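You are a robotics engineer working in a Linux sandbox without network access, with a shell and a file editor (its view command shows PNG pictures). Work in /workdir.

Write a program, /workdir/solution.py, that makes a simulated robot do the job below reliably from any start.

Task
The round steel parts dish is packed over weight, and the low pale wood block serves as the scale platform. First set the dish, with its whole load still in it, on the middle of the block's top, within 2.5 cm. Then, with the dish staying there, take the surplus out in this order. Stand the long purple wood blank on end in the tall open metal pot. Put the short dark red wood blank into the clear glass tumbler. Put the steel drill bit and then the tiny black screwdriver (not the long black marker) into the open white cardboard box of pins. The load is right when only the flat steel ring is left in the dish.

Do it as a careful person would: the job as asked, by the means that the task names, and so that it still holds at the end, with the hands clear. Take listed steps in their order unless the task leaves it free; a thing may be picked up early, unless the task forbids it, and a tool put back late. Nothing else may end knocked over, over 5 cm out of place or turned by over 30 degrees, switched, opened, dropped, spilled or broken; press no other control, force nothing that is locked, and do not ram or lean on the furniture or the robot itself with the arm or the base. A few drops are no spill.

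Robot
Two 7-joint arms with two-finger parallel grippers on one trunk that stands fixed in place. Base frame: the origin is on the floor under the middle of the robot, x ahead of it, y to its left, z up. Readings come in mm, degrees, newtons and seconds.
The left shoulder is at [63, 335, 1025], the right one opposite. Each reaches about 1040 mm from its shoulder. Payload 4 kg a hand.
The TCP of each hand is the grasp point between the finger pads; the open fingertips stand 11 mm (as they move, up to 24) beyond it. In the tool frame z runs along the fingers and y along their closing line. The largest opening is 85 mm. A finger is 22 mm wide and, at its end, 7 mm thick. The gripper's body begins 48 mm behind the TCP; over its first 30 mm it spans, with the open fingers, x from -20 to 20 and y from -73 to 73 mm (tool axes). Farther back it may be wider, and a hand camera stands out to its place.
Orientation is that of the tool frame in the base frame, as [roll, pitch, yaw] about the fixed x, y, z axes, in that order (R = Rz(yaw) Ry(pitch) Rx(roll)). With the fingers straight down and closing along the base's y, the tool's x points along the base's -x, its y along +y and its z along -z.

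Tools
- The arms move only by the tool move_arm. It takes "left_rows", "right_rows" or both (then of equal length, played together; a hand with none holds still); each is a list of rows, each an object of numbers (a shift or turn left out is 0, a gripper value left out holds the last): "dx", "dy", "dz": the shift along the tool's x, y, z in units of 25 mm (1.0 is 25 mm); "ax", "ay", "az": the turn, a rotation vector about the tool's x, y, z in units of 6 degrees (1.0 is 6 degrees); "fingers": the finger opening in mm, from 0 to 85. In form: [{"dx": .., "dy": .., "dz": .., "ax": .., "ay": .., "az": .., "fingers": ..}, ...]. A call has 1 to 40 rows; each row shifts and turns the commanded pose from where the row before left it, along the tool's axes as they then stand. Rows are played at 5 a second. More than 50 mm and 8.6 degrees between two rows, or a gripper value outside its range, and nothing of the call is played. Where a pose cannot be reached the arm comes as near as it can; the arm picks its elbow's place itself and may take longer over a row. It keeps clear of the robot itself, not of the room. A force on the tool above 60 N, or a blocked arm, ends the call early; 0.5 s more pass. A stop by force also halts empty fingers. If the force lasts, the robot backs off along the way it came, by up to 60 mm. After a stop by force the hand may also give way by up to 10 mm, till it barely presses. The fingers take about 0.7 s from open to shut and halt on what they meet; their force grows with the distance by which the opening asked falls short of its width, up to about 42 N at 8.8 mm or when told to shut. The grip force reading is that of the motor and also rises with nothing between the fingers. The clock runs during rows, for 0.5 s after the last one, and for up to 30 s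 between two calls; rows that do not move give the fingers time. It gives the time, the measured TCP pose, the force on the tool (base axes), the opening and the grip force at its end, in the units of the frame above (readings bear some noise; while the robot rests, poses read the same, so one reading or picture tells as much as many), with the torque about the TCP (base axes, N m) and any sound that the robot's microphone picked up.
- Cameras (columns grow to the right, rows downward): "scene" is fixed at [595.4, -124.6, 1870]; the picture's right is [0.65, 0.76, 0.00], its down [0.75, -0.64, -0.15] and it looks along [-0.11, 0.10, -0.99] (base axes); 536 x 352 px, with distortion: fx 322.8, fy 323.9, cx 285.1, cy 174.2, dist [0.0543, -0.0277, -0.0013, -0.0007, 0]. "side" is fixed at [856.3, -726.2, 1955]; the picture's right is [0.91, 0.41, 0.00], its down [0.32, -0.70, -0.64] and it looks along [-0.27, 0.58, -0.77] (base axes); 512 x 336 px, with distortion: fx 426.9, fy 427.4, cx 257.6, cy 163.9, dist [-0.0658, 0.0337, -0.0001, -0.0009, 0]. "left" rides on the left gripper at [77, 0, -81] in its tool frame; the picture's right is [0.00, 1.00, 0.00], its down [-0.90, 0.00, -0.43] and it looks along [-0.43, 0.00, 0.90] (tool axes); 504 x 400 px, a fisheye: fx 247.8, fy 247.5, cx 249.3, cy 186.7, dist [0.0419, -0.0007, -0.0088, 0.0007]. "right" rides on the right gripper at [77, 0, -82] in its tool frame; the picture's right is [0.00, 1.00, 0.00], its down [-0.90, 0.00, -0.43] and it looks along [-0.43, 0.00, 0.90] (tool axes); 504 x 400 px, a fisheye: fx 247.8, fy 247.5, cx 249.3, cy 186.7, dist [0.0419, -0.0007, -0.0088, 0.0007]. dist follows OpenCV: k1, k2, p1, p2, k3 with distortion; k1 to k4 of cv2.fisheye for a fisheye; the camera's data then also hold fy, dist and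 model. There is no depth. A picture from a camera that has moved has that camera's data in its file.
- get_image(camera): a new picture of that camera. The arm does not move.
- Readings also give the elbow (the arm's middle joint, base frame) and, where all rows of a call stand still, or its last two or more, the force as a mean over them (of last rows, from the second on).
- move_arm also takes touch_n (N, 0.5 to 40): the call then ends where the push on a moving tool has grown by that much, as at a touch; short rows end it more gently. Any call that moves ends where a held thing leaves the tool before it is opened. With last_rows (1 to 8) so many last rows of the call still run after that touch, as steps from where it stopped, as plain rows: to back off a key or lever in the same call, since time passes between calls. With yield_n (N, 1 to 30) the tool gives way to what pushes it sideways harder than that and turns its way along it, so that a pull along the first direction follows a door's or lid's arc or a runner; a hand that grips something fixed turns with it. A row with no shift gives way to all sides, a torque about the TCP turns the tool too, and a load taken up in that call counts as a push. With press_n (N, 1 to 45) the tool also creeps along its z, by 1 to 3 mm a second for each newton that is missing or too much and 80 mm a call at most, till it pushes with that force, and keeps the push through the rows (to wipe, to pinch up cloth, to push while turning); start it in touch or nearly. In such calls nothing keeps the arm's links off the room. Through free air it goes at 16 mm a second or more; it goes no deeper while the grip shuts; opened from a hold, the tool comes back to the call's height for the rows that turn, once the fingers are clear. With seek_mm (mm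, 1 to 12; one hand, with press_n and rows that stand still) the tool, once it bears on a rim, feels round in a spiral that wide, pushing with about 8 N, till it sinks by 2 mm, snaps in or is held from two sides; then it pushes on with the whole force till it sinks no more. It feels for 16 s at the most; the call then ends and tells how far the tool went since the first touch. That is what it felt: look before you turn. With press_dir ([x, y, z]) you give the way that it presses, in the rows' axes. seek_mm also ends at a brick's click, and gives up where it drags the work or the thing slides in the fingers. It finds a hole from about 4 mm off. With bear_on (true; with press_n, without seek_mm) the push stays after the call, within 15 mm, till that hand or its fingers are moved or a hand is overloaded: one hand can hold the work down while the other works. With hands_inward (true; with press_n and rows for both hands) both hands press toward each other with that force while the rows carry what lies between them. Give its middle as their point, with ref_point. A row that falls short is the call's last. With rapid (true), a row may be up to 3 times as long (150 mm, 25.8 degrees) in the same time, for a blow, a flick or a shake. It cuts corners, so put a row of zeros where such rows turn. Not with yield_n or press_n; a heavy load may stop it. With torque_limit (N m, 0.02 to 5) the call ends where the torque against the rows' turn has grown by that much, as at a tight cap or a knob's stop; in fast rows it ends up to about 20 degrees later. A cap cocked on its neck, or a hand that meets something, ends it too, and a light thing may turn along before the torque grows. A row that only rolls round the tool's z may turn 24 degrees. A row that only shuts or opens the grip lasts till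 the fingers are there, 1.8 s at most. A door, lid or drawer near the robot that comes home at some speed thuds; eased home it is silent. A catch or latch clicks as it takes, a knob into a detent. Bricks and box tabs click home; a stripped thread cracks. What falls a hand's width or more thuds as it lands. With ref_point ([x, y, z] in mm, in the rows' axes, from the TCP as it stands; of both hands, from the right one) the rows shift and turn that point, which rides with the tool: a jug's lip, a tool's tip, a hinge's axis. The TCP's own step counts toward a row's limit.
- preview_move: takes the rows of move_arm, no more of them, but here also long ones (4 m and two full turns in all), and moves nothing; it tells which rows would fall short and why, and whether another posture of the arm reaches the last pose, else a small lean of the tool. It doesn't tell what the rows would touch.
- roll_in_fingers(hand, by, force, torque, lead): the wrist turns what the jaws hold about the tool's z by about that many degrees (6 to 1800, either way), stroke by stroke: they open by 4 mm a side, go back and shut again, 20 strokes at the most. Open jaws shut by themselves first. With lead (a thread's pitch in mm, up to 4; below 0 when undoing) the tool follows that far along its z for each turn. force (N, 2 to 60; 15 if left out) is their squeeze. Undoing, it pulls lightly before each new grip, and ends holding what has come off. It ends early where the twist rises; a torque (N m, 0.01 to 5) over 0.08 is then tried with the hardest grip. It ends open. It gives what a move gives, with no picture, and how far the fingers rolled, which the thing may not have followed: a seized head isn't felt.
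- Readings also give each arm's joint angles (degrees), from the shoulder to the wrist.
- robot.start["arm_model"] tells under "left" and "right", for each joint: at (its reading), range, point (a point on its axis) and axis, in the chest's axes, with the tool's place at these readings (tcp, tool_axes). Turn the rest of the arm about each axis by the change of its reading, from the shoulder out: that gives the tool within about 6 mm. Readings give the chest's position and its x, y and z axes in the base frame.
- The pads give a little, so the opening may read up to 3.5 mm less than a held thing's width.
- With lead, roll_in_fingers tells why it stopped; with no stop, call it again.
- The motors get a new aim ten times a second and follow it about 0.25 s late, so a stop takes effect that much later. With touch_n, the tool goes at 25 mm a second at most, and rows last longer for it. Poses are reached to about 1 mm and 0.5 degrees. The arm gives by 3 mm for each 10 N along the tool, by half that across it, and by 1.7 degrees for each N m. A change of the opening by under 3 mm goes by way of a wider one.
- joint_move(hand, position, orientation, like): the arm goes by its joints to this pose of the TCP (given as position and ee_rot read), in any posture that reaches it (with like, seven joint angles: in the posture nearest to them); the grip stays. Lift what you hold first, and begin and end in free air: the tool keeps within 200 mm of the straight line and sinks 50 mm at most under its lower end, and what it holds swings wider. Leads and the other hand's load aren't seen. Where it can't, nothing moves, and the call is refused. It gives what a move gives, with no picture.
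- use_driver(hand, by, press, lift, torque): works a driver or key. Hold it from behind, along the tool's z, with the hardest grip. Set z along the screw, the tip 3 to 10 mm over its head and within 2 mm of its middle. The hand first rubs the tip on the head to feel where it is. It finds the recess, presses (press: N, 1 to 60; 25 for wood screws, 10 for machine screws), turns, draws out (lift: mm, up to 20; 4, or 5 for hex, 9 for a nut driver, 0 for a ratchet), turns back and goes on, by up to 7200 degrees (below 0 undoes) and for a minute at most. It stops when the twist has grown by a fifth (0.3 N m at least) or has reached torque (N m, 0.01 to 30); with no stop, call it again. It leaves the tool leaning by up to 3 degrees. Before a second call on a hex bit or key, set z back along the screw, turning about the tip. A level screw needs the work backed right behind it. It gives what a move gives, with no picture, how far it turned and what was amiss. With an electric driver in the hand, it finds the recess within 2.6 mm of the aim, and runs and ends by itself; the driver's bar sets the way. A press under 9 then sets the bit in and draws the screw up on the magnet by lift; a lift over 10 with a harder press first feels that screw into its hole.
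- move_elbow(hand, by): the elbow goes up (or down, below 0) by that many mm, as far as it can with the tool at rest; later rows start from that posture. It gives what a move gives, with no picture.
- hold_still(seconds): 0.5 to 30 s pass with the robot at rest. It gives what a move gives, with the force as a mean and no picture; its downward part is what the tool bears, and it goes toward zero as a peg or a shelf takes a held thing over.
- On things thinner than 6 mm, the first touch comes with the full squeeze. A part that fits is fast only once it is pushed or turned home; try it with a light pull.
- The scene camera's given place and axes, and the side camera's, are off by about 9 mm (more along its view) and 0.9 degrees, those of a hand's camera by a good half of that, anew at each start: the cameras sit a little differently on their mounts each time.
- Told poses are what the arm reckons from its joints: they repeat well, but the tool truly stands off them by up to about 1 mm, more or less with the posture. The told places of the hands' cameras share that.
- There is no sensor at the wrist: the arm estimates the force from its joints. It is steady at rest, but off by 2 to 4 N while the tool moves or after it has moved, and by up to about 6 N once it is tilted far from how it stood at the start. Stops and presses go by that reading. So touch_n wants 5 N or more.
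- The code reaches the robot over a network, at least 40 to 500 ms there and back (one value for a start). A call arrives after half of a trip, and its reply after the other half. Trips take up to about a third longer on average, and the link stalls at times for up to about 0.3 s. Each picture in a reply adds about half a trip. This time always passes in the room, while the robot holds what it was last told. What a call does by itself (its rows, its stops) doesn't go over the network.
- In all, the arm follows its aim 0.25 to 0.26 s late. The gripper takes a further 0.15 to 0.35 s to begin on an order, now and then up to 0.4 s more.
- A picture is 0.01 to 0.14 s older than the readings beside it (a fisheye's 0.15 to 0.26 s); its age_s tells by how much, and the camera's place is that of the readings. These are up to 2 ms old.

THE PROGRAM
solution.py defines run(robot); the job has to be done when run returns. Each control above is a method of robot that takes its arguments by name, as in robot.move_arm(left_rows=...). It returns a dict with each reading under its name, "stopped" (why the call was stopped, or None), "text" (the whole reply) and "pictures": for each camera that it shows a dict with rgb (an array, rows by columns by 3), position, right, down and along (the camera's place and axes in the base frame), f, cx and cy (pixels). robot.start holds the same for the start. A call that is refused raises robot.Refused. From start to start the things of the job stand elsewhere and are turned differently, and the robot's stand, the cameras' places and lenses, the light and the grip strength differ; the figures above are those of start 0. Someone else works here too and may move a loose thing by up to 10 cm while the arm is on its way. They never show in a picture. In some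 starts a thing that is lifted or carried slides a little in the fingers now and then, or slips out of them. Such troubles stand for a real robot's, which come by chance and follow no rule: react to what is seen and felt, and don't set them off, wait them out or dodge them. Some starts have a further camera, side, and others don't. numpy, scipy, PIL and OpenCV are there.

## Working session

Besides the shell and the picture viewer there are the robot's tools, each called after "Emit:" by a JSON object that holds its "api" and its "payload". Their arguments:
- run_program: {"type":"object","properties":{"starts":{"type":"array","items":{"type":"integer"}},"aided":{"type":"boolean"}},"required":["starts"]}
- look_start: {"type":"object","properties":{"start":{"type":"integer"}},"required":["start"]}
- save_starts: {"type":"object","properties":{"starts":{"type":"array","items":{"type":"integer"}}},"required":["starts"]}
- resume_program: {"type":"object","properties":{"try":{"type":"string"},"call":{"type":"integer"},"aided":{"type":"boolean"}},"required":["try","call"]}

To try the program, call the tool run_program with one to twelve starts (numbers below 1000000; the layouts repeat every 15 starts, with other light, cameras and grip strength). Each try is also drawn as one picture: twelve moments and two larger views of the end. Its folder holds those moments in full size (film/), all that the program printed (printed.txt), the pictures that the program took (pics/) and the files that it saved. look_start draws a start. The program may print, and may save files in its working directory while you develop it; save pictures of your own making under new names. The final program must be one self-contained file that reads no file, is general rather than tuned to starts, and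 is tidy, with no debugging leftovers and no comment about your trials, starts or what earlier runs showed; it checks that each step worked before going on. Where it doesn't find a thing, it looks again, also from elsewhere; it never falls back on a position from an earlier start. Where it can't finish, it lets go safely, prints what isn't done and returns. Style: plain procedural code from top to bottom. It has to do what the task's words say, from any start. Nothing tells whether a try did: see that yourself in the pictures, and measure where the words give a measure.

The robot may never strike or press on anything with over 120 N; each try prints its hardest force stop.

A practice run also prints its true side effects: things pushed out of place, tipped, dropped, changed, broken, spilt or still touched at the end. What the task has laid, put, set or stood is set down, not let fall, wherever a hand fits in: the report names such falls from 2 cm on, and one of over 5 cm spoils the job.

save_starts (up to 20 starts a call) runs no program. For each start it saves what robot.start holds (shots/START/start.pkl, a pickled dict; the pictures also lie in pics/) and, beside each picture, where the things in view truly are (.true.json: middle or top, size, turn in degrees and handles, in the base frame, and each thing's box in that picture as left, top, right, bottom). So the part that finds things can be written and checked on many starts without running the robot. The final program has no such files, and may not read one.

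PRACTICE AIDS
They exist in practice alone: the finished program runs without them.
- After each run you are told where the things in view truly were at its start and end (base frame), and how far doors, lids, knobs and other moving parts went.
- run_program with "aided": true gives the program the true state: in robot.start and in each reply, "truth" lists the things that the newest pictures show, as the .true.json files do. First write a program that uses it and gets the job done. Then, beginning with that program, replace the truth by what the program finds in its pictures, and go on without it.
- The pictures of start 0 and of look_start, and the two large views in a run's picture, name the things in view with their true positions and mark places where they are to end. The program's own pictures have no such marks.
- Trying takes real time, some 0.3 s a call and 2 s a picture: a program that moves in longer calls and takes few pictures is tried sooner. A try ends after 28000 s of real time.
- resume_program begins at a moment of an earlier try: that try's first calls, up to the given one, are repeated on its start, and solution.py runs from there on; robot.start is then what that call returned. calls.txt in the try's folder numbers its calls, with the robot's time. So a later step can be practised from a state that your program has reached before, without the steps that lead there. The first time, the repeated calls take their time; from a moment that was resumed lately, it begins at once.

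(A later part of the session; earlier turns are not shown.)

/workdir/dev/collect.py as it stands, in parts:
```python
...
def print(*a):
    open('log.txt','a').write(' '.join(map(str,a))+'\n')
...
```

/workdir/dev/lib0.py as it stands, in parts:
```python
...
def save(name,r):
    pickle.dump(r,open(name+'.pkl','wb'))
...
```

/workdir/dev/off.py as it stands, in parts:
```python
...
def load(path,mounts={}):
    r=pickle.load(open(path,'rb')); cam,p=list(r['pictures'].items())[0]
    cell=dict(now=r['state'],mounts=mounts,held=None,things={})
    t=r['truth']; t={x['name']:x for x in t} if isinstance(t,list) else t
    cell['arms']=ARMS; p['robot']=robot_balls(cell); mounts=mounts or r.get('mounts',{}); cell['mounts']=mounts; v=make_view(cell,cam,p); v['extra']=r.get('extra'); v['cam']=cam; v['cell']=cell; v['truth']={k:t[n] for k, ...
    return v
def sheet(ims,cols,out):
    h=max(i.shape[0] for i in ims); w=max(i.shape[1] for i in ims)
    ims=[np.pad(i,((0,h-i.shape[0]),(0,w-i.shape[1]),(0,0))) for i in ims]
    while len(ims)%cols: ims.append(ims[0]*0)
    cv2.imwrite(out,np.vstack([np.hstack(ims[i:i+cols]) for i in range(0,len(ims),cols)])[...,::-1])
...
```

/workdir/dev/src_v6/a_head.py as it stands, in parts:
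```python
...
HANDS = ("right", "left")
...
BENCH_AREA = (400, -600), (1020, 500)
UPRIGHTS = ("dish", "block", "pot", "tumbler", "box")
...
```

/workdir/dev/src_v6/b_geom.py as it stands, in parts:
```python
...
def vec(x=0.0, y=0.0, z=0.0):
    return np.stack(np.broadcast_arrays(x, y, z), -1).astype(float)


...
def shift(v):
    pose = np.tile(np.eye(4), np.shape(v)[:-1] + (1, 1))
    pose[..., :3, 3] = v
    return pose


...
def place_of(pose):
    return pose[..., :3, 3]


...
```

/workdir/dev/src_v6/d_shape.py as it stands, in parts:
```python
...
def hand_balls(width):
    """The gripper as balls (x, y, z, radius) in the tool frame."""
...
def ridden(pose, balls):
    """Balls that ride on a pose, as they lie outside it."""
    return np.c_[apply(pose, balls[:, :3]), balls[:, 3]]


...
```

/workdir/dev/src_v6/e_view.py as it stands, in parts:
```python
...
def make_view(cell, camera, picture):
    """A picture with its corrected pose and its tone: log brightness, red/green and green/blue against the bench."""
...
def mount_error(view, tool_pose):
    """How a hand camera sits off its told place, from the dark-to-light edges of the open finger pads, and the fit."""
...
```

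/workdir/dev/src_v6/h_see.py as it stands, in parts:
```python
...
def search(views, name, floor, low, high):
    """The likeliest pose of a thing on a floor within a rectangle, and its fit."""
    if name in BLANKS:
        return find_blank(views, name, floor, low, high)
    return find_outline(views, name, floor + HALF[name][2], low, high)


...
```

View /tmp/a.png

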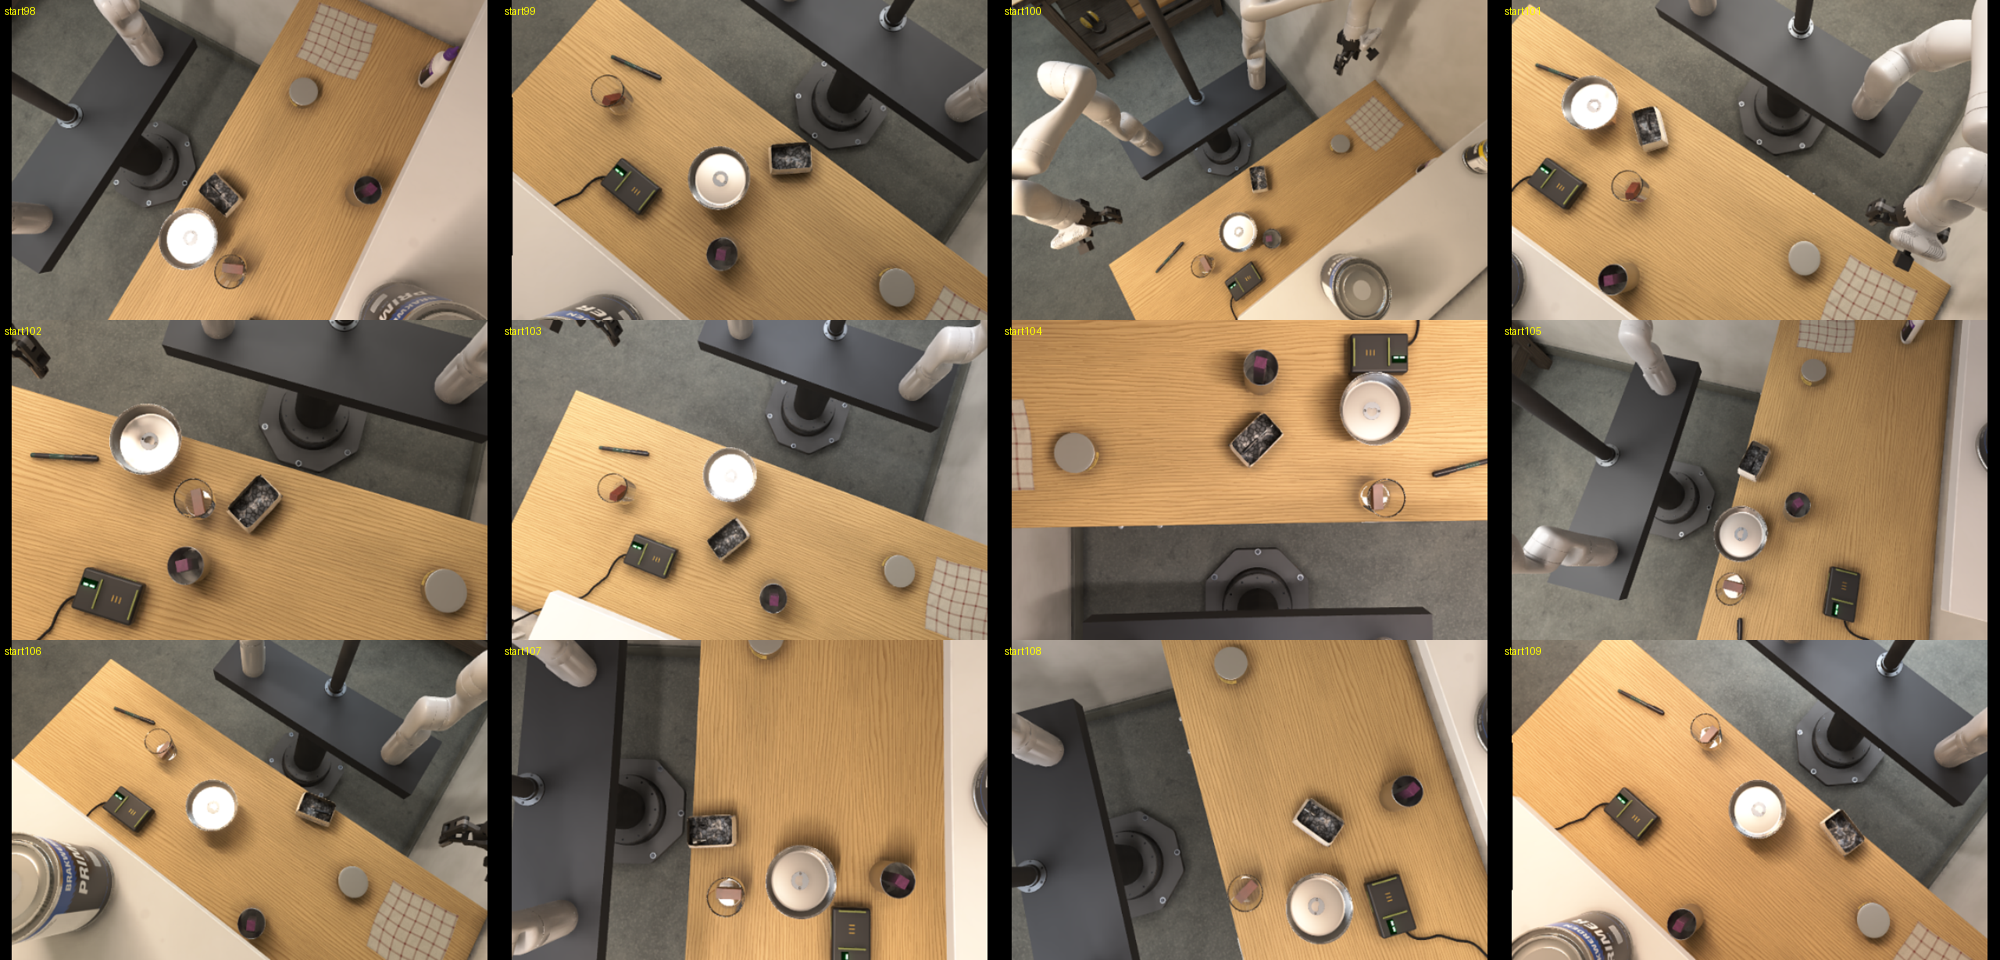

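```bash
cd /workdir; for r in 020_start104 017_start89 020_start107; do echo $r; awk '{printf "%s ", substr($4,1,1) ($4=="joint_move"?"J":"")} END{print ""}' runs/$r/calls.txt | tr -d ' ' | sed 's/pmhg/V/g'; done; for r in 016_start74 014_start74 016_start89; do ls -d runs/*start74; break; done; grep -h '!!\|??\|NONE\|FAILED\|False' runs/*start74/log.txt runs/*start59/log.txt | cut -c1-200; tail -1 runs/*start74/calls.txt
```

```text
020_start104
gmVVpmVVpmVVpmVVVVVgmmmmgVVmmmmVVVVgmmmmgVVmmmmVVVVgmmmmgVVmmmmVVVVgmmmmgVVmmmmVVVVgmmmmgVVmmmmVVVpm
017_start89
gmVVpmVVpmVVpmVVVVVgmmmmgVVmmmmVVVVgmmmmgVVmmmmVVVVgmmmmgVVmmmmVVVVgmmmmgVVmmmmVVVVgmmmmgVVmmmmVVVpm
020_start107
gmVVpmVVVVVgmmmmgVVmmmmVVVVgmmmmgVVmmmmVVVVgmmmmgVVmmmmVVVVgmmmmgVVmmmmVVVVgmmmmgVVmmmmVVVpm
runs/016_start74
200 276.2 s move_arm
```

View /workdir/runs/020_start104/film.png

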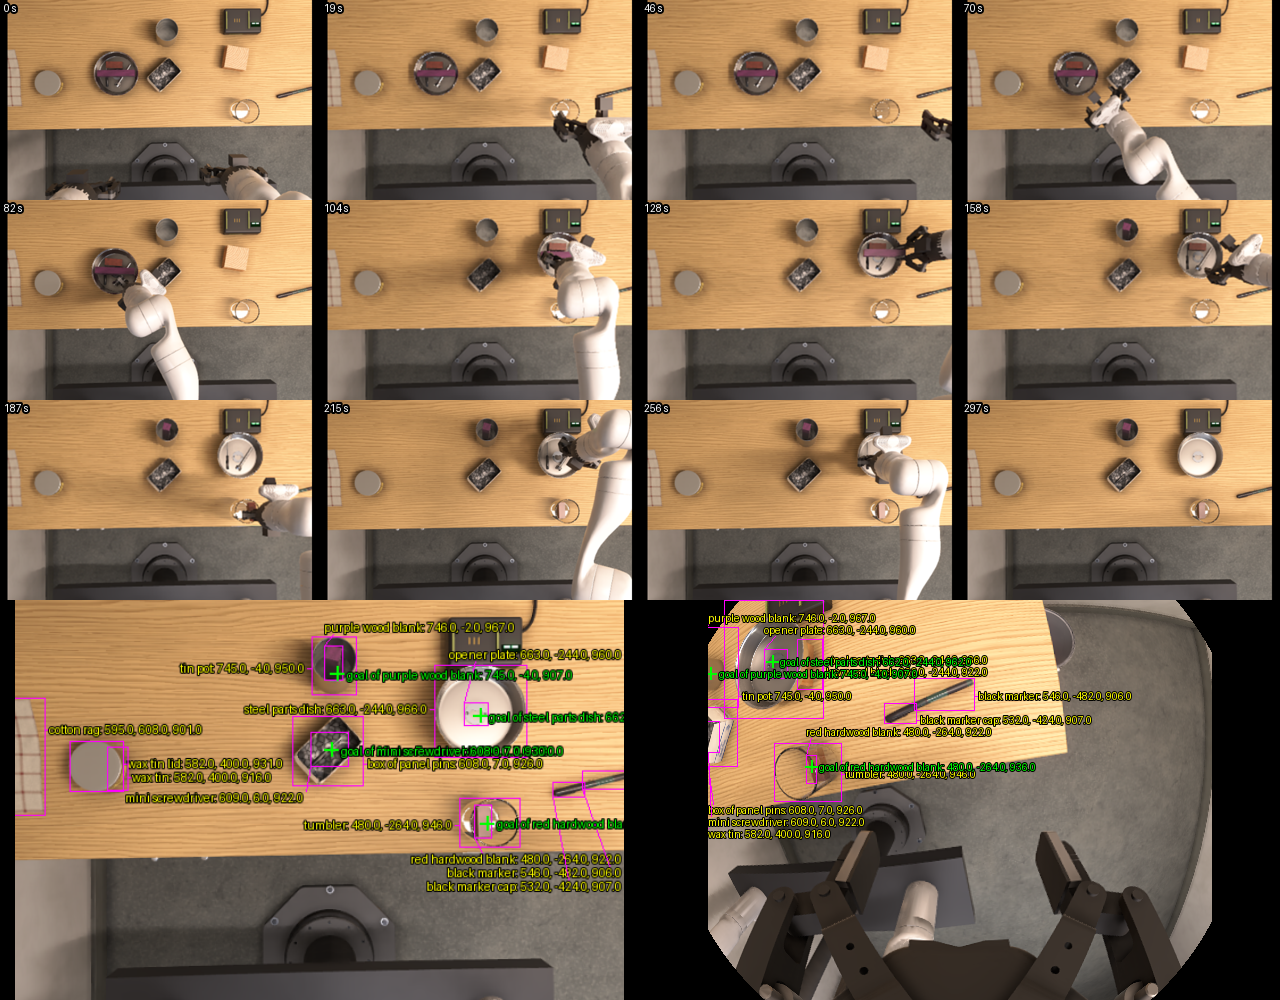

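```bash
cd /workdir; grep 'v5 ' runs/016_start74/log.txt | cut -c1-140; for n in dish block pot tumbler box; do echo -n "$n: "; grep -h "find_outline v5 $n" runs/01[46]*/log.txt | awk '{print $NF}' | sort -n | tr '\n' ' '; echo; done; cat > dev/s104.py <<'E'
exec(open('/workdir/dev/off.py').read())
import json
from PIL import Image
def toolof(j,z):
    P=shift(np.array(j['position'],float)); P[:3,:3]=np.transpose([j['right'],j['down'],j['along']])
    return P@np.linalg.inv(CAM[z])
for R in ('020_start104','017_start89'):
    D=f'/workdir/runs/{R}/pics/'; CAM={}
    for h in HANDS:
        j=json.load(open(D+f'000_{h}.json')); P=shift(np.array(j['position'],float)); P[:3,:3]=np.transpose([j['right'],j['down'],j['along']])
        C=shift(vec(77,0,-81.5)); C[:3,:3]=np.transpose([[0,1,0],[-0.9026,0,-0.4305],[-0.4305,0,0.9026]]); CAM[h]=C
    fs=[os.path.basename(f)[:-4] for f in sorted(glob.glob(D+'*.png')) if not f.endswith(('scene.png','side.png')) and '000_' not in f][:8]
    def pic(n,M={}):
        j=json.load(open(D+n+'.json')); j['rgb']=np.array(Image.open(D+n+'.png').convert('RGB')); h=n[4:]
        T=toolof(j,h); j['robot']=ridden(T,hand_balls(85)); return make_view(dict(mounts=M),h,j),T
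    M={}
    for a,b in (fs[:2],fs[2:4]):
        (A,_),(B,T)=pic(a),pic(b); M[a[4:]],f=mount_error(dict(B,grey=(A['grey']+B['grey'])/2),T); print(a,place_of(M[a[4:]]),f)
    for S in (fs[:4],fs[4:]):
        V=[pic(n,M)[0] for n in S]
        print(R,[(n,place_of(p)[:2].round().tolist(),round(float(f),2)) for n in UPRIGHTS for p,f in [search(V,n,900,*BENCH_AREA)]])
    if R[:3]=='020': sheet([pic(n)[0]['rgb'] for n in fs],4,'/tmp/a.png')
E
python3 dev/s104.py
```

```text
  23.9 c20 find_outline v5 dish at [615. 170. 921.] yaw 0 pitch 0 fit 0.40
  23.9 c20 find_outline v5 block at [ 665. -244.  922.] yaw 79 pitch 0 fit 0.40
  23.9 c20 find_outline v5 pot at [748.  -4. 950.] yaw 0 pitch 0 fit 0.56
  23.9 c20 find_outline v5 tumbler at [ 483. -264.  946.] yaw 0 pitch 0 fit 0.24
  23.9 c20 find_outline v5 box at [609.   6. 926.] yaw 133 pitch 0 fit 0.39
dish: 0.31 0.32 0.34 0.36 0.37 0.37 0.37 0.38 0.38 0.38 0.38 0.38 0.39 0.39 0.40 0.40 0.40 0.40 0.40 0.40 0.40 0.41 0.41 0.41 
block: 0.19 0.21 0.27 0.29 0.38 0.40 0.40 0.40 0.41 0.41 0.41 0.42 0.42 0.43 0.44 0.44 0.45 0.45 0.47 0.47 0.48 0.49 0.50 0.51 
pot: 0.35 0.39 0.41 0.42 0.44 0.44 0.45 0.46 0.47 0.48 0.48 0.49 0.49 0.50 0.50 0.50 0.52 0.52 0.53 0.53 0.53 0.55 0.55 0.56 
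tumbler: 0.19 0.20 0.23 0.24 0.25 0.26 0.28 0.29 0.29 0.30 0.31 0.32 0.32 0.34 0.34 0.35 0.36 0.36 0.38 0.41 0.41 0.43 0.45 0.46 
box: 0.24 0.26 0.27 0.29 0.30 0.30 0.30 0.31 0.31 0.33 0.33 0.34 0.35 0.35 0.35 0.36 0.36 0.36 0.37 0.37 0.37 0.38 0.39 0.40 
007_left [-1.87  3.99 10.81] 0.5599920719665075
019_right [-0.11 -0.63 -8.57] 0.547309218512693
020_start104 [('dish', [613.0, 173.0], 0.4), ('block', [661.0, -242.0], 0.26), ('pot', [746.0, -2.0], 0.52), ('tumbler', [481.0, -260.0], 0.14), ('box', [607.0, 8.0], 0.34)]
020_start104 [('dish', [613.0, 173.0], 0.42), ('block', [661.0, -242.0], 0.34), ('pot', [744.0, -1.0], 0.54), ('tumbler', [479.0, -263.0], 0.41), ('box', [607.0, 9.0], 0.31)]
007_left [-0.31  7.46  2.52] 0.5705547183981625
020_right [-5.83  4.35  1.7 ] 0.5624910998995323
017_start89 [('dish', [615.0, 167.0], 0.35), ('block', [664.0, -247.0], 0.31), ('pot', [747.0, -6.0], 0.51), ('tumbler', [482.0, -266.0], 0.13), ('box', [609.0, 3.0], 0.35)]
017_start89 [('dish', [614.0, 167.0], 0.35), ('block', [663.0, -247.0], 0.38), ('pot', [747.0, -7.0], 0.54), ('tumbler', [481.0, -265.0], 0.39), ('box', [610.0, 3.0], 0.31)]
```

Emit:
{"api": "run_program", "payload": {"starts": [110,111,112,113,114,115,116,117,118,119,120,121]}}

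```text
start 110: the program ran to its end; ended at 308 s after 227 calls; force stops 0; side effects: none; picture: runs/021_start110/film.png
truly, at the start (base frame, mm): steel parts dish middle [612.0, 120.0, 921.0], turned -90.0 degrees; low wood block middle [491.0, -180.0, 922.0], turned 89.0 degrees; purple wood blank middle [612.0, 119.0, 936.0], turned -90.0 degrees; tin pot middle [896.0, 82.0, 950.0], turned -166.0 degrees; red hardwood blank middle [642.0, 127.0, 924.0], turned -91.0 degrees; tumbler middle [677.0, -228.0, 946.0], turned 2.0 degrees; 20 mm Forstner bit middle [606.0, 98.0, 922.0], turned -109.0 degrees; box of panel pins middle [549.0, -59.0, 926.0], turned 67.0 degrees; mini screwdriver middle [612.0, 157.0, 918.0], turned -87.0 degrees; opener plate middle [612.0, 120.0, 915.0], turned -91.0 degrees; wax tin lid middle [582.0, 350.0, 931.0], turned -90.0 degrees; wax tin middle [582.0, 350.0, 916.0], turned -90.0 degrees
truly, at the end (base frame, mm): steel parts dish middle [493.0, -179.0, 966.0], turned -95.0 degrees; low wood block middle [494.0, -180.0, 922.0], turned 90.0 degrees; purple wood blank middle [899.0, 83.0, 967.0], turned 21.0 degrees; tin pot middle [896.0, 82.0, 950.0], turned -166.0 degrees; red hardwood blank middle [677.0, -230.0, 922.0], turned 1.0 degrees; tumbler middle [678.0, -229.0, 946.0], turned 3.0 degrees; 20 mm Forstner bit middle [547.0, -59.0, 911.0], turned 143.0 degrees; box of panel pins middle [549.0, -60.0, 926.0], turned 67.0 degrees; mini screwdriver middle [573.0, -72.0, 908.0], turned 155.0 degrees; black marker cap middle [532.0, -474.0, 907.0], turned -167.0 degrees; black marker middle [546.0, -532.0, 906.0], turned -167.0 degrees; wax tin lid middle [582.0, 350.0, 931.0], turned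 -90.0 degrees; cotton rag middle [595.0, 558.0, 901.0], its own corners [[482.0, 647.0, 901.0], [504.0, 451.0, 901.0], [701.0, 472.0, 901.0], [680.0, 668.0, 901.0]], 100% lying open; wax tin middle [582.0, 350.0, 916.0], turned -90.0 degrees; opener plate middle [503.0, -159.0, 960.0], turned -90.0 degrees
truly, parts that move: right finish cupboard door turns from 0 (shut) to 108 (open) degrees: 0 at the start, 0 to 0 on the way, 0 at the end; top tool unit drawer slides from 0 (shut) to 475 (open) mm: 0 at the start, 0 to 0 on the way, 0 at the end
Done: only the ring is left in the dish on the block.

start 111: the program ran to its end; ended at 410 s after 277 calls; force stops 0; side effects: none; picture: runs/021_start111/film.png
truly, at the start (base frame, mm): steel parts dish middle [662.0, 170.0, 921.0], turned -90.0 degrees; low wood block middle [551.0, -130.0, 922.0], turned 126.0 degrees; purple wood blank middle [662.0, 169.0, 936.0], turned -90.0 degrees; tin pot middle [845.0, -130.0, 950.0], turned 117.0 degrees; red hardwood blank middle [692.0, 177.0, 924.0], turned -91.0 degrees; tumbler middle [518.0, -318.0, 946.0], turned -161.0 degrees; 20 mm Forstner bit middle [656.0, 148.0, 922.0], turned -109.0 degrees; box of panel pins middle [629.0, 33.0, 926.0], turned 10.0 degrees; mini screwdriver middle [662.0, 207.0, 918.0], turned -87.0 degrees
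truly, at the end (base frame, mm): steel parts dish middle [653.0, -143.0, 936.0], turned -95.0 degrees; low wood block middle [551.0, -129.0, 922.0], turned 128.0 degrees; purple wood blank middle [679.0, -143.0, 949.0], turned -88.0 degrees; tin pot middle [845.0, -130.0, 950.0], turned 117.0 degrees; red hardwood blank middle [694.0, -139.0, 921.0], turned -85.0 degrees; tumbler middle [518.0, -318.0, 946.0], turned -161.0 degrees; 20 mm Forstner bit middle [671.0, -149.0, 929.0], turned 21.0 degrees; box of panel pins middle [629.0, 33.0, 926.0], turned 10.0 degrees; mini screwdriver middle [659.0, -102.0, 930.0], turned -20.0 degrees; black marker middle [596.0, -483.0, 906.0], turned -167.0 degrees; black marker cap middle [582.0, -424.0, 907.0], turned -167.0 degrees; wax tin lid middle [632.0, 400.0, 931.0], turned -90.0 degrees; wax tin middle [632.0, 400.0, 916.0], turned -90.0 degrees; cotton rag middle [645.0, 608.0, 901.0], its own corners [[532.0, 697.0, 901.0], [554.0, 501.0, 901.0], [751.0, 522.0, 901.0], [730.0, 718.0, 901.0]], 100% lying open
truly, parts that move: right finish cupboard door turns from 0 (shut) to 108 (open) degrees: 0 at the start, 0 to 0 on the way, 0 at the end; top tool unit drawer slides from 0 (shut) to 475 (open) mm: 0 at the start, 0 to 0 on the way, 0 at the end
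Not done: dish to block; purple to pot; red to tumbler; bit to box; screwdriver to box

start 112: the program ran to its end; ended at 361 s after 202 calls; force stops 0; side effects: none; picture: runs/021_start112/film.png
truly, at the start (base frame, mm): steel parts dish middle [662.0, 170.0, 921.0], turned -90.0 degrees; low wood block middle [526.0, -83.0, 922.0], turned 114.0 degrees; purple wood blank middle [662.0, 169.0, 936.0], turned -90.0 degrees; tin pot middle [914.0, -12.0, 950.0], turned 90.0 degrees; red hardwood blank middle [692.0, 177.0, 924.0], turned -91.0 degrees; tumbler middle [699.0, -202.0, 946.0], turned 159.0 degrees; 20 mm Forstner bit middle [656.0, 148.0, 922.0], turned -109.0 degrees; box of panel pins middle [633.0, -8.0, 926.0], turned 92.0 degrees; mini screwdriver middle [662.0, 207.0, 918.0], turned -87.0 degrees; opener plate middle [662.0, 170.0, 915.0], turned -91.0 degrees
truly, at the end (base frame, mm): steel parts dish middle [524.0, -84.0, 966.0], turned -87.0 degrees; low wood block middle [526.0, -83.0, 922.0], turned 115.0 degrees; purple wood blank middle [916.0, -12.0, 967.0], turned -133.0 degrees; tin pot middle [914.0, -12.0, 950.0], turned 90.0 degrees; red hardwood blank middle [698.0, -203.0, 922.0], turned 1.0 degrees; tumbler middle [699.0, -202.0, 946.0], turned 159.0 degrees; 20 mm Forstner bit middle [634.0, -13.0, 911.0], turned -163.0 degrees; box of panel pins middle [633.0, -8.0, 926.0], turned 92.0 degrees; mini screwdriver middle [633.0, -8.0, 922.0], turned -176.0 degrees; black marker middle [596.0, -483.0, 906.0], turned -167.0 degrees; black marker cap middle [582.0, -424.0, 907.0], turned -167.0 degrees; wax tin lid middle [632.0, 400.0, 931.0], turned -90.0 degrees; wax tin middle [632.0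, 400.0, 916.0], turned -90.0 degrees; cotton rag middle [645.0, 608.0, 901.0], its own corners [[532.0, 697.0, 901.0], [554.0, 501.0, 901.0], [751.0, 522.0, 901.0], [730.0, 718.0, 901.0]], 100% lying open
truly, parts that move: top tool unit drawer slides from 0 (shut) to 475 (open) mm: 0 at the start, 0 to 0 on the way, 0 at the end
Done: only the ring is left in the dish on the block.

start 113: the program ran to its end; ended at 347 s after 216 calls; force stops 0; side effects: none; picture: runs/021_start113/film.png
truly, at the start (base frame, mm): steel parts dish middle [662.0, 170.0, 921.0], turned -90.0 degrees; low wood block middle [566.0, -111.0, 922.0], turned -107.0 degrees; purple wood blank middle [662.0, 169.0, 936.0], turned -90.0 degrees; tin pot middle [908.0, 221.0, 950.0], turned -105.0 degrees; red hardwood blank middle [692.0, 177.0, 924.0], turned -91.0 degrees; tumbler middle [699.0, -124.0, 946.0], turned 21.0 degrees; 20 mm Forstner bit middle [656.0, 148.0, 922.0], turned -109.0 degrees; box of panel pins middle [570.0, 25.0, 926.0], turned 167.0 degrees; mini screwdriver middle [662.0, 207.0, 918.0], turned -87.0 degrees; opener plate middle [662.0, 170.0, 915.0], turned -91.0 degrees
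truly, at the end (base frame, mm): steel parts dish middle [564.0, -108.0, 966.0], turned -86.0 degrees; low wood block middle [566.0, -111.0, 922.0], turned -107.0 degrees; purple wood blank middle [912.0, 222.0, 967.0], turned -33.0 degrees; tin pot middle [908.0, 221.0, 950.0], turned -105.0 degrees; red hardwood blank middle [705.0, -119.0, 941.0], turned 31.0 degrees; tumbler middle [699.0, -124.0, 946.0], turned 21.0 degrees; 20 mm Forstner bit middle [577.0, 24.0, 911.0], turned -91.0 degrees; box of panel pins middle [570.0, 25.0, 926.0], turned 167.0 degrees; mini screwdriver middle [566.0, -3.0, 908.0], turned -104.0 degrees; black marker middle [596.0, -483.0, 906.0], turned -167.0 degrees; black marker cap middle [582.0, -424.0, 907.0], turned -167.0 degrees; wax tin lid middle [632.0, 400.0, 931.0], turned -90.0 degrees; wax tin middle [632.0, 400.0, 916.0], turned -90.0 degrees; cotton rag middle [645.0, 608.0, 901.0], its own corners [[532.0, 697.0, 901.0], [554.0, 501.0, 901.0], [751.0, 522.0, 901.0], [730.0, 718.0, 901.0]], 100% lying open
truly, parts that move: right finish cupboard door turns from 0 (shut) to 108 (open) degrees: 0 at the start, 0 to 0 on the way, 0 at the end; top tool unit drawer slides from 0 (shut) to 475 (open) mm: 0 at the start, 0 to 0 on the way, 0 at the end
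Done: only the ring is left in the dish on the block.

start 114: the program ran to its end; ended at 349 s after 200 calls; force stops 0; side effects: none; picture: runs/021_start114/film.png
truly, at the start (base frame, mm): steel parts dish middle [662.0, 170.0, 921.0], turned -90.0 degrees; low wood block middle [692.0, -94.0, 922.0], turned 69.0 degrees; purple wood blank middle [662.0, 169.0, 936.0], turned -90.0 degrees; tin pot middle [821.0, 21.0, 950.0], turned -17.0 degrees; red hardwood blank middle [692.0, 177.0, 924.0], turned -91.0 degrees; tumbler middle [692.0, -444.0, 946.0], turned -17.0 degrees; 20 mm Forstner bit middle [656.0, 148.0, 922.0], turned -109.0 degrees; box of panel pins middle [539.0, 13.0, 926.0], turned 131.0 degrees; mini screwdriver middle [662.0, 207.0, 918.0], turned -87.0 degrees
truly, at the end (base frame, mm): steel parts dish middle [692.0, -93.0, 966.0], turned -87.0 degrees; low wood block middle [692.0, -94.0, 922.0], turned 69.0 degrees; purple wood blank middle [823.0, 21.0, 967.0], turned 23.0 degrees; tin pot middle [821.0, 21.0, 950.0], turned -17.0 degrees; red hardwood blank middle [700.0, -442.0, 941.0], turned 0.0 degrees; tumbler middle [692.0, -444.0, 946.0], turned -17.0 degrees; 20 mm Forstner bit middle [528.0, 4.0, 911.0], turned -132.0 degrees; box of panel pins middle [539.0, 13.0, 926.0], turned 131.0 degrees; mini screwdriver middle [547.0, 20.0, 908.0], turned 40.0 degrees; black marker middle [596.0, -482.0, 906.0], turned -167.0 degrees; black marker cap middle [582.0, -424.0, 907.0], turned -167.0 degrees; wax tin lid middle [632.0, 400.0, 931.0], turned -90.0 degrees; wax tin middle [632.0, 400.0, 916.0], turned -90.0 degrees; cotton rag middle [645.0, 608.0, 901.0], its own corners [[532.0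, 697.0, 901.0], [554.0, 501.0, 901.0], [751.0, 522.0, 901.0], [729.0, 718.0, 901.0]], 100% lying open
truly, parts that move: right finish cupboard door turns from 0 (shut) to 108 (open) degrees: 0 at the start, 0 to 0 on the way, 0 at the end; top tool unit drawer slides from 0 (shut) to 475 (open) mm: 0 at the start, 0 to 0 on the way, 0 at the end
Done: only the ring is left in the dish on the block.

start 115: the program ran to its end; ended at 444 s after 235 calls; force stops 0; side effects: none; picture: runs/021_start115/film.png
truly, at the start (base frame, mm): steel parts dish middle [662.0, 170.0, 921.0], turned -90.0 degrees; low wood block middle [681.0, -183.0, 922.0], turned -96.0 degrees; purple wood blank middle [662.0, 169.0, 936.0], turned -90.0 degrees; tin pot middle [778.0, -89.0, 950.0], turned 93.0 degrees; red hardwood blank middle [692.0, 177.0, 924.0], turned -91.0 degrees; tumbler middle [702.0, -363.0, 946.0], turned 147.0 degrees; 20 mm Forstner bit middle [656.0, 148.0, 922.0], turned -109.0 degrees; box of panel pins middle [547.0, 7.0, 926.0], turned 155.0 degrees; mini screwdriver middle [662.0, 207.0, 918.0], turned -87.0 degrees; cotton rag middle [645.0, 608.0, 901.0], its own corners [[532.0, 697.0, 901.0], [554.0, 501.0, 901.0], [751.0, 522.0, 901.0], [730.0, 718.0, 901.0]], 100% lying open
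truly, at the end (base frame, mm): steel parts dish middle [690.0, -183.0, 966.0], turned -88.0 degrees; low wood block middle [683.0, -181.0, 922.0], turned -98.0 degrees; purple wood blank middle [776.0, -107.0, 967.0], turned -136.0 degrees; tin pot middle [784.0, -97.0, 950.0], turned 103.0 degrees; red hardwood blank middle [708.0, -366.0, 941.0], turned -4.0 degrees; tumbler middle [702.0, -363.0, 946.0], turned 147.0 degrees; 20 mm Forstner bit middle [547.0, 5.0, 911.0], turned -102.0 degrees; box of panel pins middle [547.0, 7.0, 926.0], turned 155.0 degrees; mini screwdriver middle [545.0, 5.0, 922.0], turned -114.0 degrees; black marker middle [596.0, -483.0, 906.0], turned -167.0 degrees; black marker cap middle [582.0, -424.0, 907.0], turned -167.0 degrees; wax tin lid middle [632.0, 400.0, 931.0], turned -90.0 degrees; wax tin middle [632.0, 400.0, 916.0], turned -90.0 degrees; cotton rag middle [645.0, 608.0, 901.0], its own corners [[532.0, 697.0, 901.0], [554.0, 501.0, 901.0], [751.0, 522.0, 901.0], [730.0, 718.0, 901.0]], 100% lying open
truly, parts that move: right finish cupboard door turns from 0 (shut) to 108 (open) degrees: 0 at the start, 0 to 0 on the way, 0 at the end; top tool unit drawer slides from 0 (shut) to 475 (open) mm: 0 at the start, 0 to 0 on the way, 0 at the end
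Done: only the ring is left in the dish on the block.

start 116: the program ran to its end; ended at 289 s after 200 calls; force stops 0; side effects: none; picture: runs/021_start116/film.png
truly, at the start (base frame, mm): steel parts dish middle [612.0, 170.0, 921.0], turned -90.0 degrees; low wood block middle [567.0, -301.0, 922.0], turned -51.0 degrees; purple wood blank middle [612.0, 169.0, 936.0], turned -90.0 degrees; tin pot middle [884.0, 30.0, 950.0], turned -35.0 degrees; red hardwood blank middle [642.0, 177.0, 924.0], turned -91.0 degrees; tumbler middle [687.0, -83.0, 946.0], turned 64.0 degrees; 20 mm Forstner bit middle [606.0, 148.0, 922.0], turned -109.0 degrees; box of panel pins middle [529.0, -149.0, 926.0], turned -130.0 degrees; mini screwdriver middle [612.0, 207.0, 918.0], turned -87.0 degrees; opener plate middle [612.0, 170.0, 915.0], turned -91.0 degrees; wax tin lid middle [582.0, 400.0, 931.0], turned -90.0 degrees; wax tin middle [582.0, 400.0, 916.0], turned -90.0 degrees
truly, at the end (base frame, mm): steel parts dish middle [567.0, -302.0, 966.0], turned -91.0 degrees; low wood block middle [567.0, -301.0, 922.0], turned -51.0 degrees; purple wood blank middle [885.0, 32.0, 967.0], turned 57.0 degrees; tin pot middle [884.0, 30.0, 950.0], turned -35.0 degrees; red hardwood blank middle [692.0, -78.0, 941.0], turned 31.0 degrees; tumbler middle [687.0, -83.0, 946.0], turned 64.0 degrees; 20 mm Forstner bit middle [532.0, -146.0, 911.0], turned -26.0 degrees; box of panel pins middle [529.0, -149.0, 926.0], turned -130.0 degrees; mini screwdriver middle [530.0, -150.0, 922.0], turned -39.0 degrees; black marker middle [546.0, -482.0, 906.0], turned -167.0 degrees; black marker cap middle [532.0, -424.0, 907.0], turned -167.0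 degrees; wax tin lid middle [582.0, 400.0, 931.0], turned -90.0 degrees; wax tin middle [582.0, 400.0, 916.0], turned -90.0 degrees; opener plate middle [567.0, -302.0, 960.0], turned -92.0 degrees; cotton rag middle [595.0, 608.0, 901.0], its own corners [[482.0, 697.0, 901.0], [504.0, 501.0, 901.0], [701.0, 522.0, 901.0], [680.0, 718.0, 901.0]], 100% lying open
truly, parts that move: right finish cupboard door turns from 0 (shut) to 108 (open) degrees: 0 at the start, 0 to 0 on the way, 0 at the end; top tool unit drawer slides from 0 (shut) to 475 (open) mm: 0 at the start, 0 to 0 on the way, 0 at the end
Done: only the ring is left in the dish on the block.

start 117: the program ran to its end; ended at 310 s after 200 calls; force stops 0; side effects: none; picture: runs/021_start117/film.png
truly, at the start (base frame, mm): steel parts dish middle [612.0, 120.0, 921.0], turned -90.0 degrees; low wood block middle [468.0, -333.0, 922.0], turned -36.0 degrees; purple wood blank middle [612.0, 119.0, 936.0], turned -90.0 degrees; tin pot middle [684.0, -171.0, 950.0], turned 34.0 degrees; red hardwood blank middle [642.0, 127.0, 924.0], turned -91.0 degrees; tumbler middle [556.0, -202.0, 946.0], turned -18.0 degrees; 20 mm Forstner bit middle [606.0, 98.0, 922.0], turned -109.0 degrees; box of panel pins middle [524.0, -80.0, 926.0], turned 153.0 degrees; mini screwdriver middle [612.0, 157.0, 918.0], turned -87.0 degrees; opener plate middle [612.0, 120.0, 915.0], turned -91.0 degrees; wax tin lid middle [582.0, 350.0, 931.0], turned -90.0 degrees; wax tin middle [582.0, 350.0, 916.0], turned -90.0 degrees
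truly, at the end (base frame, mm): steel parts dish middle [468.0, -334.0, 966.0], turned -94.0 degrees; low wood block middle [468.0, -333.0, 922.0], turned -36.0 degrees; purple wood blank middle [684.0, -173.0, 967.0], turned -94.0 degrees; tin pot middle [684.0, -171.0, 950.0], turned 34.0 degrees; red hardwood blank middle [559.0, -200.0, 939.0], turned 31.0 degrees; tumbler middle [556.0, -202.0, 946.0], turned -18.0 degrees; 20 mm Forstner bit middle [530.0, -83.0, 911.0], turned -102.0 degrees; box of panel pins middle [524.0, -80.0, 926.0], turned 153.0 degrees; mini screwdriver middle [520.0, -82.0, 922.0], turned -116.0 degrees; opener plate middle [468.0, -334.0, 960.0], turned -95.0 degrees; black marker cap middle [532.0, -474.0, 907.0], turned -167.0 degrees; black marker middle [546.0, -532.0, 906.0], turned -167.0 degrees; wax tin lid middle [582.0, 350.0, 931.0], turned -90.0 degrees; cotton rag middle [595.0, 558.0, 901.0], its own corners [[482.0, 647.0, 901.0], [504.0, 451.0, 901.0], [701.0, 472.0, 901.0], [680.0, 668.0, 901.0]], 100% lying open; wax tin middle [582.0, 350.0, 916.0], turned -90.0 degrees
truly, parts that move: top tool unit drawer slides from 0 (shut) to 475 (open) mm: 0 at the start, 0 to 0 on the way, 0 at the end
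Done: only the ring is left in the dish on the block.

start 118: the program ran to its end; ended at 309 s after 200 calls; force stops 0; side effects: none; picture: runs/021_start118/film.png
truly, at the start (base frame, mm): steel parts dish middle [712.0, 170.0, 921.0], turned -90.0 degrees; low wood block middle [608.0, -133.0, 922.0], turned -80.0 degrees; purple wood blank middle [712.0, 169.0, 936.0], turned -90.0 degrees; tin pot middle [864.0, 90.0, 950.0], turned 24.0 degrees; red hardwood blank middle [742.0, 177.0, 924.0], turned -91.0 degrees; tumbler middle [754.0, -420.0, 946.0], turned 151.0 degrees; 20 mm Forstner bit middle [706.0, 148.0, 922.0], turned -109.0 degrees; box of panel pins middle [771.0, -80.0, 926.0], turned 149.0 degrees; mini screwdriver middle [712.0, 207.0, 918.0], turned -87.0 degrees; wax tin lid middle [682.0, 400.0, 931.0], turned -90.0 degrees; opener plate middle [712.0, 170.0, 915.0], turned -91.0 degrees; wax tin middle [682.0, 400.0, 916.0], turned -90.0 degrees
truly, at the end (base frame, mm): steel parts dish middle [607.0, -133.0, 966.0], turned -87.0 degrees; low wood block middle [608.0, -133.0, 922.0], turned -81.0 degrees; purple wood blank middle [863.0, 91.0, 967.0], turned 124.0 degrees; tin pot middle [864.0, 90.0, 950.0], turned 24.0 degrees; red hardwood blank middle [762.0, -420.0, 941.0], turned -1.0 degrees; tumbler middle [754.0, -420.0, 946.0], turned 151.0 degrees; 20 mm Forstner bit middle [772.0, -80.0, 911.0], turned -74.0 degrees; box of panel pins middle [771.0, -80.0, 926.0], turned 149.0 degrees; mini screwdriver middle [786.0, -57.0, 908.0], turned -121.0 degrees; black marker cap middle [632.0, -424.0, 907.0], turned -167.0 degrees; black marker middle [646.0, -482.0, 906.0], turned -167.0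 degrees; wax tin lid middle [682.0, 400.0, 931.0], turned -90.0 degrees; wax tin middle [682.0, 400.0, 916.0], turned -90.0 degrees; cotton rag middle [695.0, 608.0, 901.0], its own corners [[582.0, 697.0, 901.0], [604.0, 501.0, 901.0], [801.0, 522.0, 901.0], [779.0, 718.0, 901.0]], 100% lying open
truly, parts that move: top tool unit drawer slides from 0 (shut) to 475 (open) mm: 0 at the start, 0 to 0 on the way, 0 at the end
Done: only the ring is left in the dish on the block.

start 119: the program ran to its end; ended at 324 s after 200 calls; force stops 0; side effects: none; picture: runs/021_start119/film.png
truly, at the start (base frame, mm): steel parts dish middle [612.0, 170.0, 921.0], turned -90.0 degrees; low wood block middle [662.0, -244.0, 922.0], turned -100.0 degrees; purple wood blank middle [612.0, 169.0, 936.0], turned -90.0 degrees; tin pot middle [745.0, -4.0, 950.0], turned 106.0 degrees; red hardwood blank middle [642.0, 177.0, 924.0], turned -91.0 degrees; tumbler middle [480.0, -264.0, 946.0], turned -90.0 degrees; 20 mm Forstner bit middle [606.0, 148.0, 922.0], turned -109.0 degrees; box of panel pins middle [608.0, 7.0, 926.0], turned 133.0 degrees; mini screwdriver middle [612.0, 207.0, 918.0], turned -87.0 degrees; opener plate middle [612.0, 170.0, 915.0], turned -91.0 degrees; wax tin lid middle [582.0, 400.0, 931.0], turned -90.0 degrees; wax tin middle [582.0, 400.0, 916.0], turned -90.0 degrees
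truly, at the end (base frame, mm): steel parts dish middle [663.0, -245.0, 966.0], turned -95.0 degrees; low wood block middle [662.0, -244.0, 922.0], turned -100.0 degrees; purple wood blank middle [748.0, -2.0, 967.0], turned 37.0 degrees; tin pot middle [745.0, -4.0, 950.0], turned 106.0 degrees; red hardwood blank middle [480.0, -264.0, 922.0], turned -180.0 degrees; tumbler middle [480.0, -264.0, 946.0], turned -90.0 degrees; 20 mm Forstner bit middle [609.0, 9.0, 911.0], turned 52.0 degrees; box of panel pins middle [608.0, 7.0, 926.0], turned 133.0 degrees; mini screwdriver middle [630.0, 24.0, 908.0], turned -134.0 degrees; black marker middle [546.0, -482.0, 906.0], turned -167.0 degrees; black marker cap middle [532.0, -424.0, 907.0], turned -167.0 degrees; wax tin lid middle [582.0, 400.0, 931.0], turned -90.0 degrees; wax tin middle [582.0, 400.0, 916.0], turned -90.0 degrees; cotton rag middle [595.0, 608.0, 901.0], its own corners [[482.0, 697.0, 901.0], [504.0, 501.0, 901.0], [701.0, 522.0, 901.0], [680.0, 718.0, 901.0]], 100% lying open; opener plate middle [663.0, -246.0, 960.0], turned -96.0 degrees
Done: only the ring is left in the dish on the block.

start 120: the program ran to its end; ended at 318 s after 202 calls; force stops 0; side effects: none; picture: runs/021_start120/film.png
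truly, at the start (base frame, mm): steel parts dish middle [662.0, 170.0, 921.0], turned -90.0 degrees; low wood block middle [526.0, -184.0, 922.0], turned 122.0 degrees; purple wood blank middle [662.0, 169.0, 936.0], turned -90.0 degrees; tin pot middle [666.0, -72.0, 950.0], turned 108.0 degrees; red hardwood blank middle [692.0, 177.0, 924.0], turned -91.0 degrees; tumbler middle [538.0, -325.0, 946.0], turned 100.0 degrees; 20 mm Forstner bit middle [656.0, 148.0, 922.0], turned -109.0 degrees; box of panel pins middle [508.0, 47.0, 926.0], turned -102.0 degrees; mini screwdriver middle [662.0, 207.0, 918.0], turned -87.0 degrees; opener plate middle [662.0, 170.0, 915.0], turned -91.0 degrees
truly, at the end (base frame, mm): steel parts dish middle [527.0, -187.0, 966.0], turned -93.0 degrees; low wood block middle [526.0, -184.0, 922.0], turned 122.0 degrees; purple wood blank middle [662.0, -72.0, 967.0], turned 150.0 degrees; tin pot middle [666.0, -72.0, 950.0], turned 108.0 degrees; red hardwood blank middle [537.0, -325.0, 922.0], turned 0.0 degrees; tumbler middle [538.0, -326.0, 946.0], turned 99.0 degrees; 20 mm Forstner bit middle [511.0, 53.0, 911.0], turned 1.0 degrees; box of panel pins middle [508.0, 47.0, 926.0], turned -102.0 degrees; mini screwdriver middle [510.0, 48.0, 922.0], turned -12.0 degrees; black marker middle [596.0, -483.0, 906.0], turned -167.0 degrees; black marker cap middle [582.0, -424.0, 907.0], turned -167.0 degrees; wax tin lid middle [632.0, 400.0, 931.0], turned -90.0 degrees; wax tin middle [632.0, 400.0, 916.0], turned -90.0 degrees; cotton rag middle [645.0, 608.0, 901.0], its own corners [[532.0, 697.0, 901.0], [554.0, 501.0, 901.0], [751.0, 522.0, 901.0], [730.0, 718.0, 901.0]], 100% lying open; opener plate middle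 [527.0, -187.0, 960.0], turned -94.0 degrees
truly, parts that move: right finish cupboard door turns from 0 (shut) to 108 (open) degrees: 0 at the start, 0 to 0 on the way, 0 at the end; top tool unit drawer slides from 0 (shut) to 475 (open) mm: 0 at the start, 0 to 0 on the way, 0 at the end
Done: only the ring is left in the dish on the block.

start 121: the program ran to its end; ended at 328 s after 202 calls; force stops 0; side effects: none; picture: runs/021_start121/film.png
truly, at the start (base frame, mm): steel parts dish middle [612.0, 170.0, 921.0], turned -90.0 degrees; low wood block middle [646.0, -51.0, 922.0], turned 99.0 degrees; purple wood blank middle [612.0, 169.0, 936.0], turned -90.0 degrees; tin pot middle [829.0, 223.0, 950.0], turned 80.0 degrees; red hardwood blank middle [642.0, 177.0, 924.0], turned -91.0 degrees; tumbler middle [583.0, -301.0, 946.0], turned -175.0 degrees; 20 mm Forstner bit middle [606.0, 148.0, 922.0], turned -109.0 degrees; box of panel pins middle [463.0, 202.0, 926.0], turned -77.0 degrees; mini screwdriver middle [612.0, 207.0, 918.0], turned -87.0 degrees; wax tin lid middle [582.0, 400.0, 931.0], turned -90.0 degrees; opener plate middle [612.0, 170.0, 915.0], turned -91.0 degrees
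truly, at the end (base frame, mm): steel parts dish middle [643.0, -50.0, 966.0], turned -86.0 degrees; low wood block middle [646.0, -51.0, 922.0], turned 99.0 degrees; purple wood blank middle [829.0, 225.0, 967.0], turned -169.0 degrees; tin pot middle [829.0, 223.0, 950.0], turned 80.0 degrees; red hardwood blank middle [584.0, -303.0, 922.0], turned 2.0 degrees; tumbler middle [584.0, -302.0, 946.0], turned -176.0 degrees; 20 mm Forstner bit middle [461.0, 206.0, 911.0], turned -162.0 degrees; box of panel pins middle [463.0, 203.0, 926.0], turned -77.0 degrees; mini screwdriver middle [490.0, 215.0, 908.0], turned -166.0 degrees; black marker middle [546.0, -482.0, 906.0], turned -167.0 degrees; wax tin lid middle [582.0, 400.0, 931.0], turned -90.0 degrees; black marker cap middle [532.0, -424.0, 907.0], turned -167.0 degrees; wax tin middle [582.0, 400.0, 916.0], turned -90.0 degrees; cotton rag middle [595.0, 608.0, 901.0], its own corners [[482.0, 697.0, 901.0], [504.0, 501.0, 901.0], [701.0, 522.0, 901.0], [679.0, 718.0, 901.0]], 100% lying open
Done: only the ring is left in the dish on the block.
```

```bash
cd /workdir; for r in 110 111 113 115; do echo $r; awk '{printf "%s ", substr($4,1,1) ($4=="joint_move"?"J":"")} END{print ""}' runs/021_start$r/calls.txt | tr -d ' ' | sed 's/pmhg/V/g'; done; python3 - <<'E'
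from PIL import Image, ImageDraw
import json,glob,os
fs=[f for f in sorted(glob.glob('runs/021_start111/pics/*.png')) if '000_' not in f][5:17]
W=Image.new('RGB',(504*4,400*3))
for i,f in enumerate(fs):
    im=Image.open(f).convert('RGB'); j=json.load(open(f[:-3]+'json'))
    ImageDraw.Draw(im).text((5,5),os.path.basename(f),fill=(255,255,0)); W.paste(im,((i%4)*504,(i//4)*400)); print(f[-13:],j['position'])
W.resize((1612,960)).save('/tmp/a.png')
E
sed -n 28,62p runs/021_start111/calls.txt | tr '\n' ';'
```

```text
110
gmVVpmVVVVVgmmmmgVVmmmmVVVVgmmmmgVVmmmmVVVVgmmmmgVVmmmmVVVVgmmmmgVVmmmmVVVVgmmmmgVVmmmVVVVVmmmmmmmmVVVpm
111
gmVVpmVVVVVgmmmmgVVmmmVpmVVpmVVpmVVVVVVVpmVVpmVVVVVVVVVVVVVVVVVVpmVVpmVVVVVVVVVVpmVVpmVVVVVVpm
113
gmVVpmVVVVVgmmmmgVVmmmmVVVpmVVVVgmmmmgVVmmmmVVVpmVgmmmmgVVmmmmVVVVgmmmmgVVmmmmVVVVgmmmmgVVmmmmVVVpm
115
gmVVpmVVVVVgmmmmgVVmmmmVVVVgmmmmgVVmmmmVVVVgmmmmgpmmmmVVVVVVgmmmmgVVmmmmVVVVgmmmmgVVmmmmVVVVgmmmmgVVmmmmVVVpm
029_right.png [621.4, 169.9, 1139.4]
034_right.png [700.9, 88.4, 1139.5]
040_right.png [521.0, 177.0, 1067.3]
041_scene.png [362.8, 139.2, 2060.6]
047_scene.png [362.8, 139.2, 2060.6]
052_right.png [549.4, -90.9, 1093.7]
057_right.png [431.7, -122.9, 1088.0]
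066_right.png [509.5, -132.7, 1142.9]
073_right.png [604.7, -131.0, 1245.1]
078_right.png [565.6, -171.9, 1245.5]
/085_left.png [514.9, 329.2, 1327.7]
/090_left.png [702.0, 247.2, 1331.0]
28 43.8 s get_image;29 54.7 s preview_move;30 59.4 s move_arm;31 60.7 s hold_still;32 60.9 s get_image;33 61.3 s get_image;34 62.6 s move_arm;35 64.7 s move_arm;36 66.3 s move_arm;37 69.2 s move_arm;38 69.4 s get_image;39 69.8 s preview_move;40 75.0 s move_arm;41 76.2 s hold_still;42 76.5 s get_image;43 77.1 s preview_move;44 81.2 s move_arm;45 82.4 s hold_still;46 82.7 s get_image;47 84.9 s move_arm;48 86.6 s move_arm;49 88.4 s move_arm;50 88.7 s preview_move;51 92.4 s move_arm;52 93.6 s hold_still;53 93.9 s get_image;54 94.5 s preview_move;55 96.3 s move_arm;56 96.7 s preview_move;57 100.3 s move_arm;58 101.5 s hold_still;59 101.8 s get_image;60 102.6 s preview_move;61 104.8 s move_arm;62 106.0 s hold_still;
```

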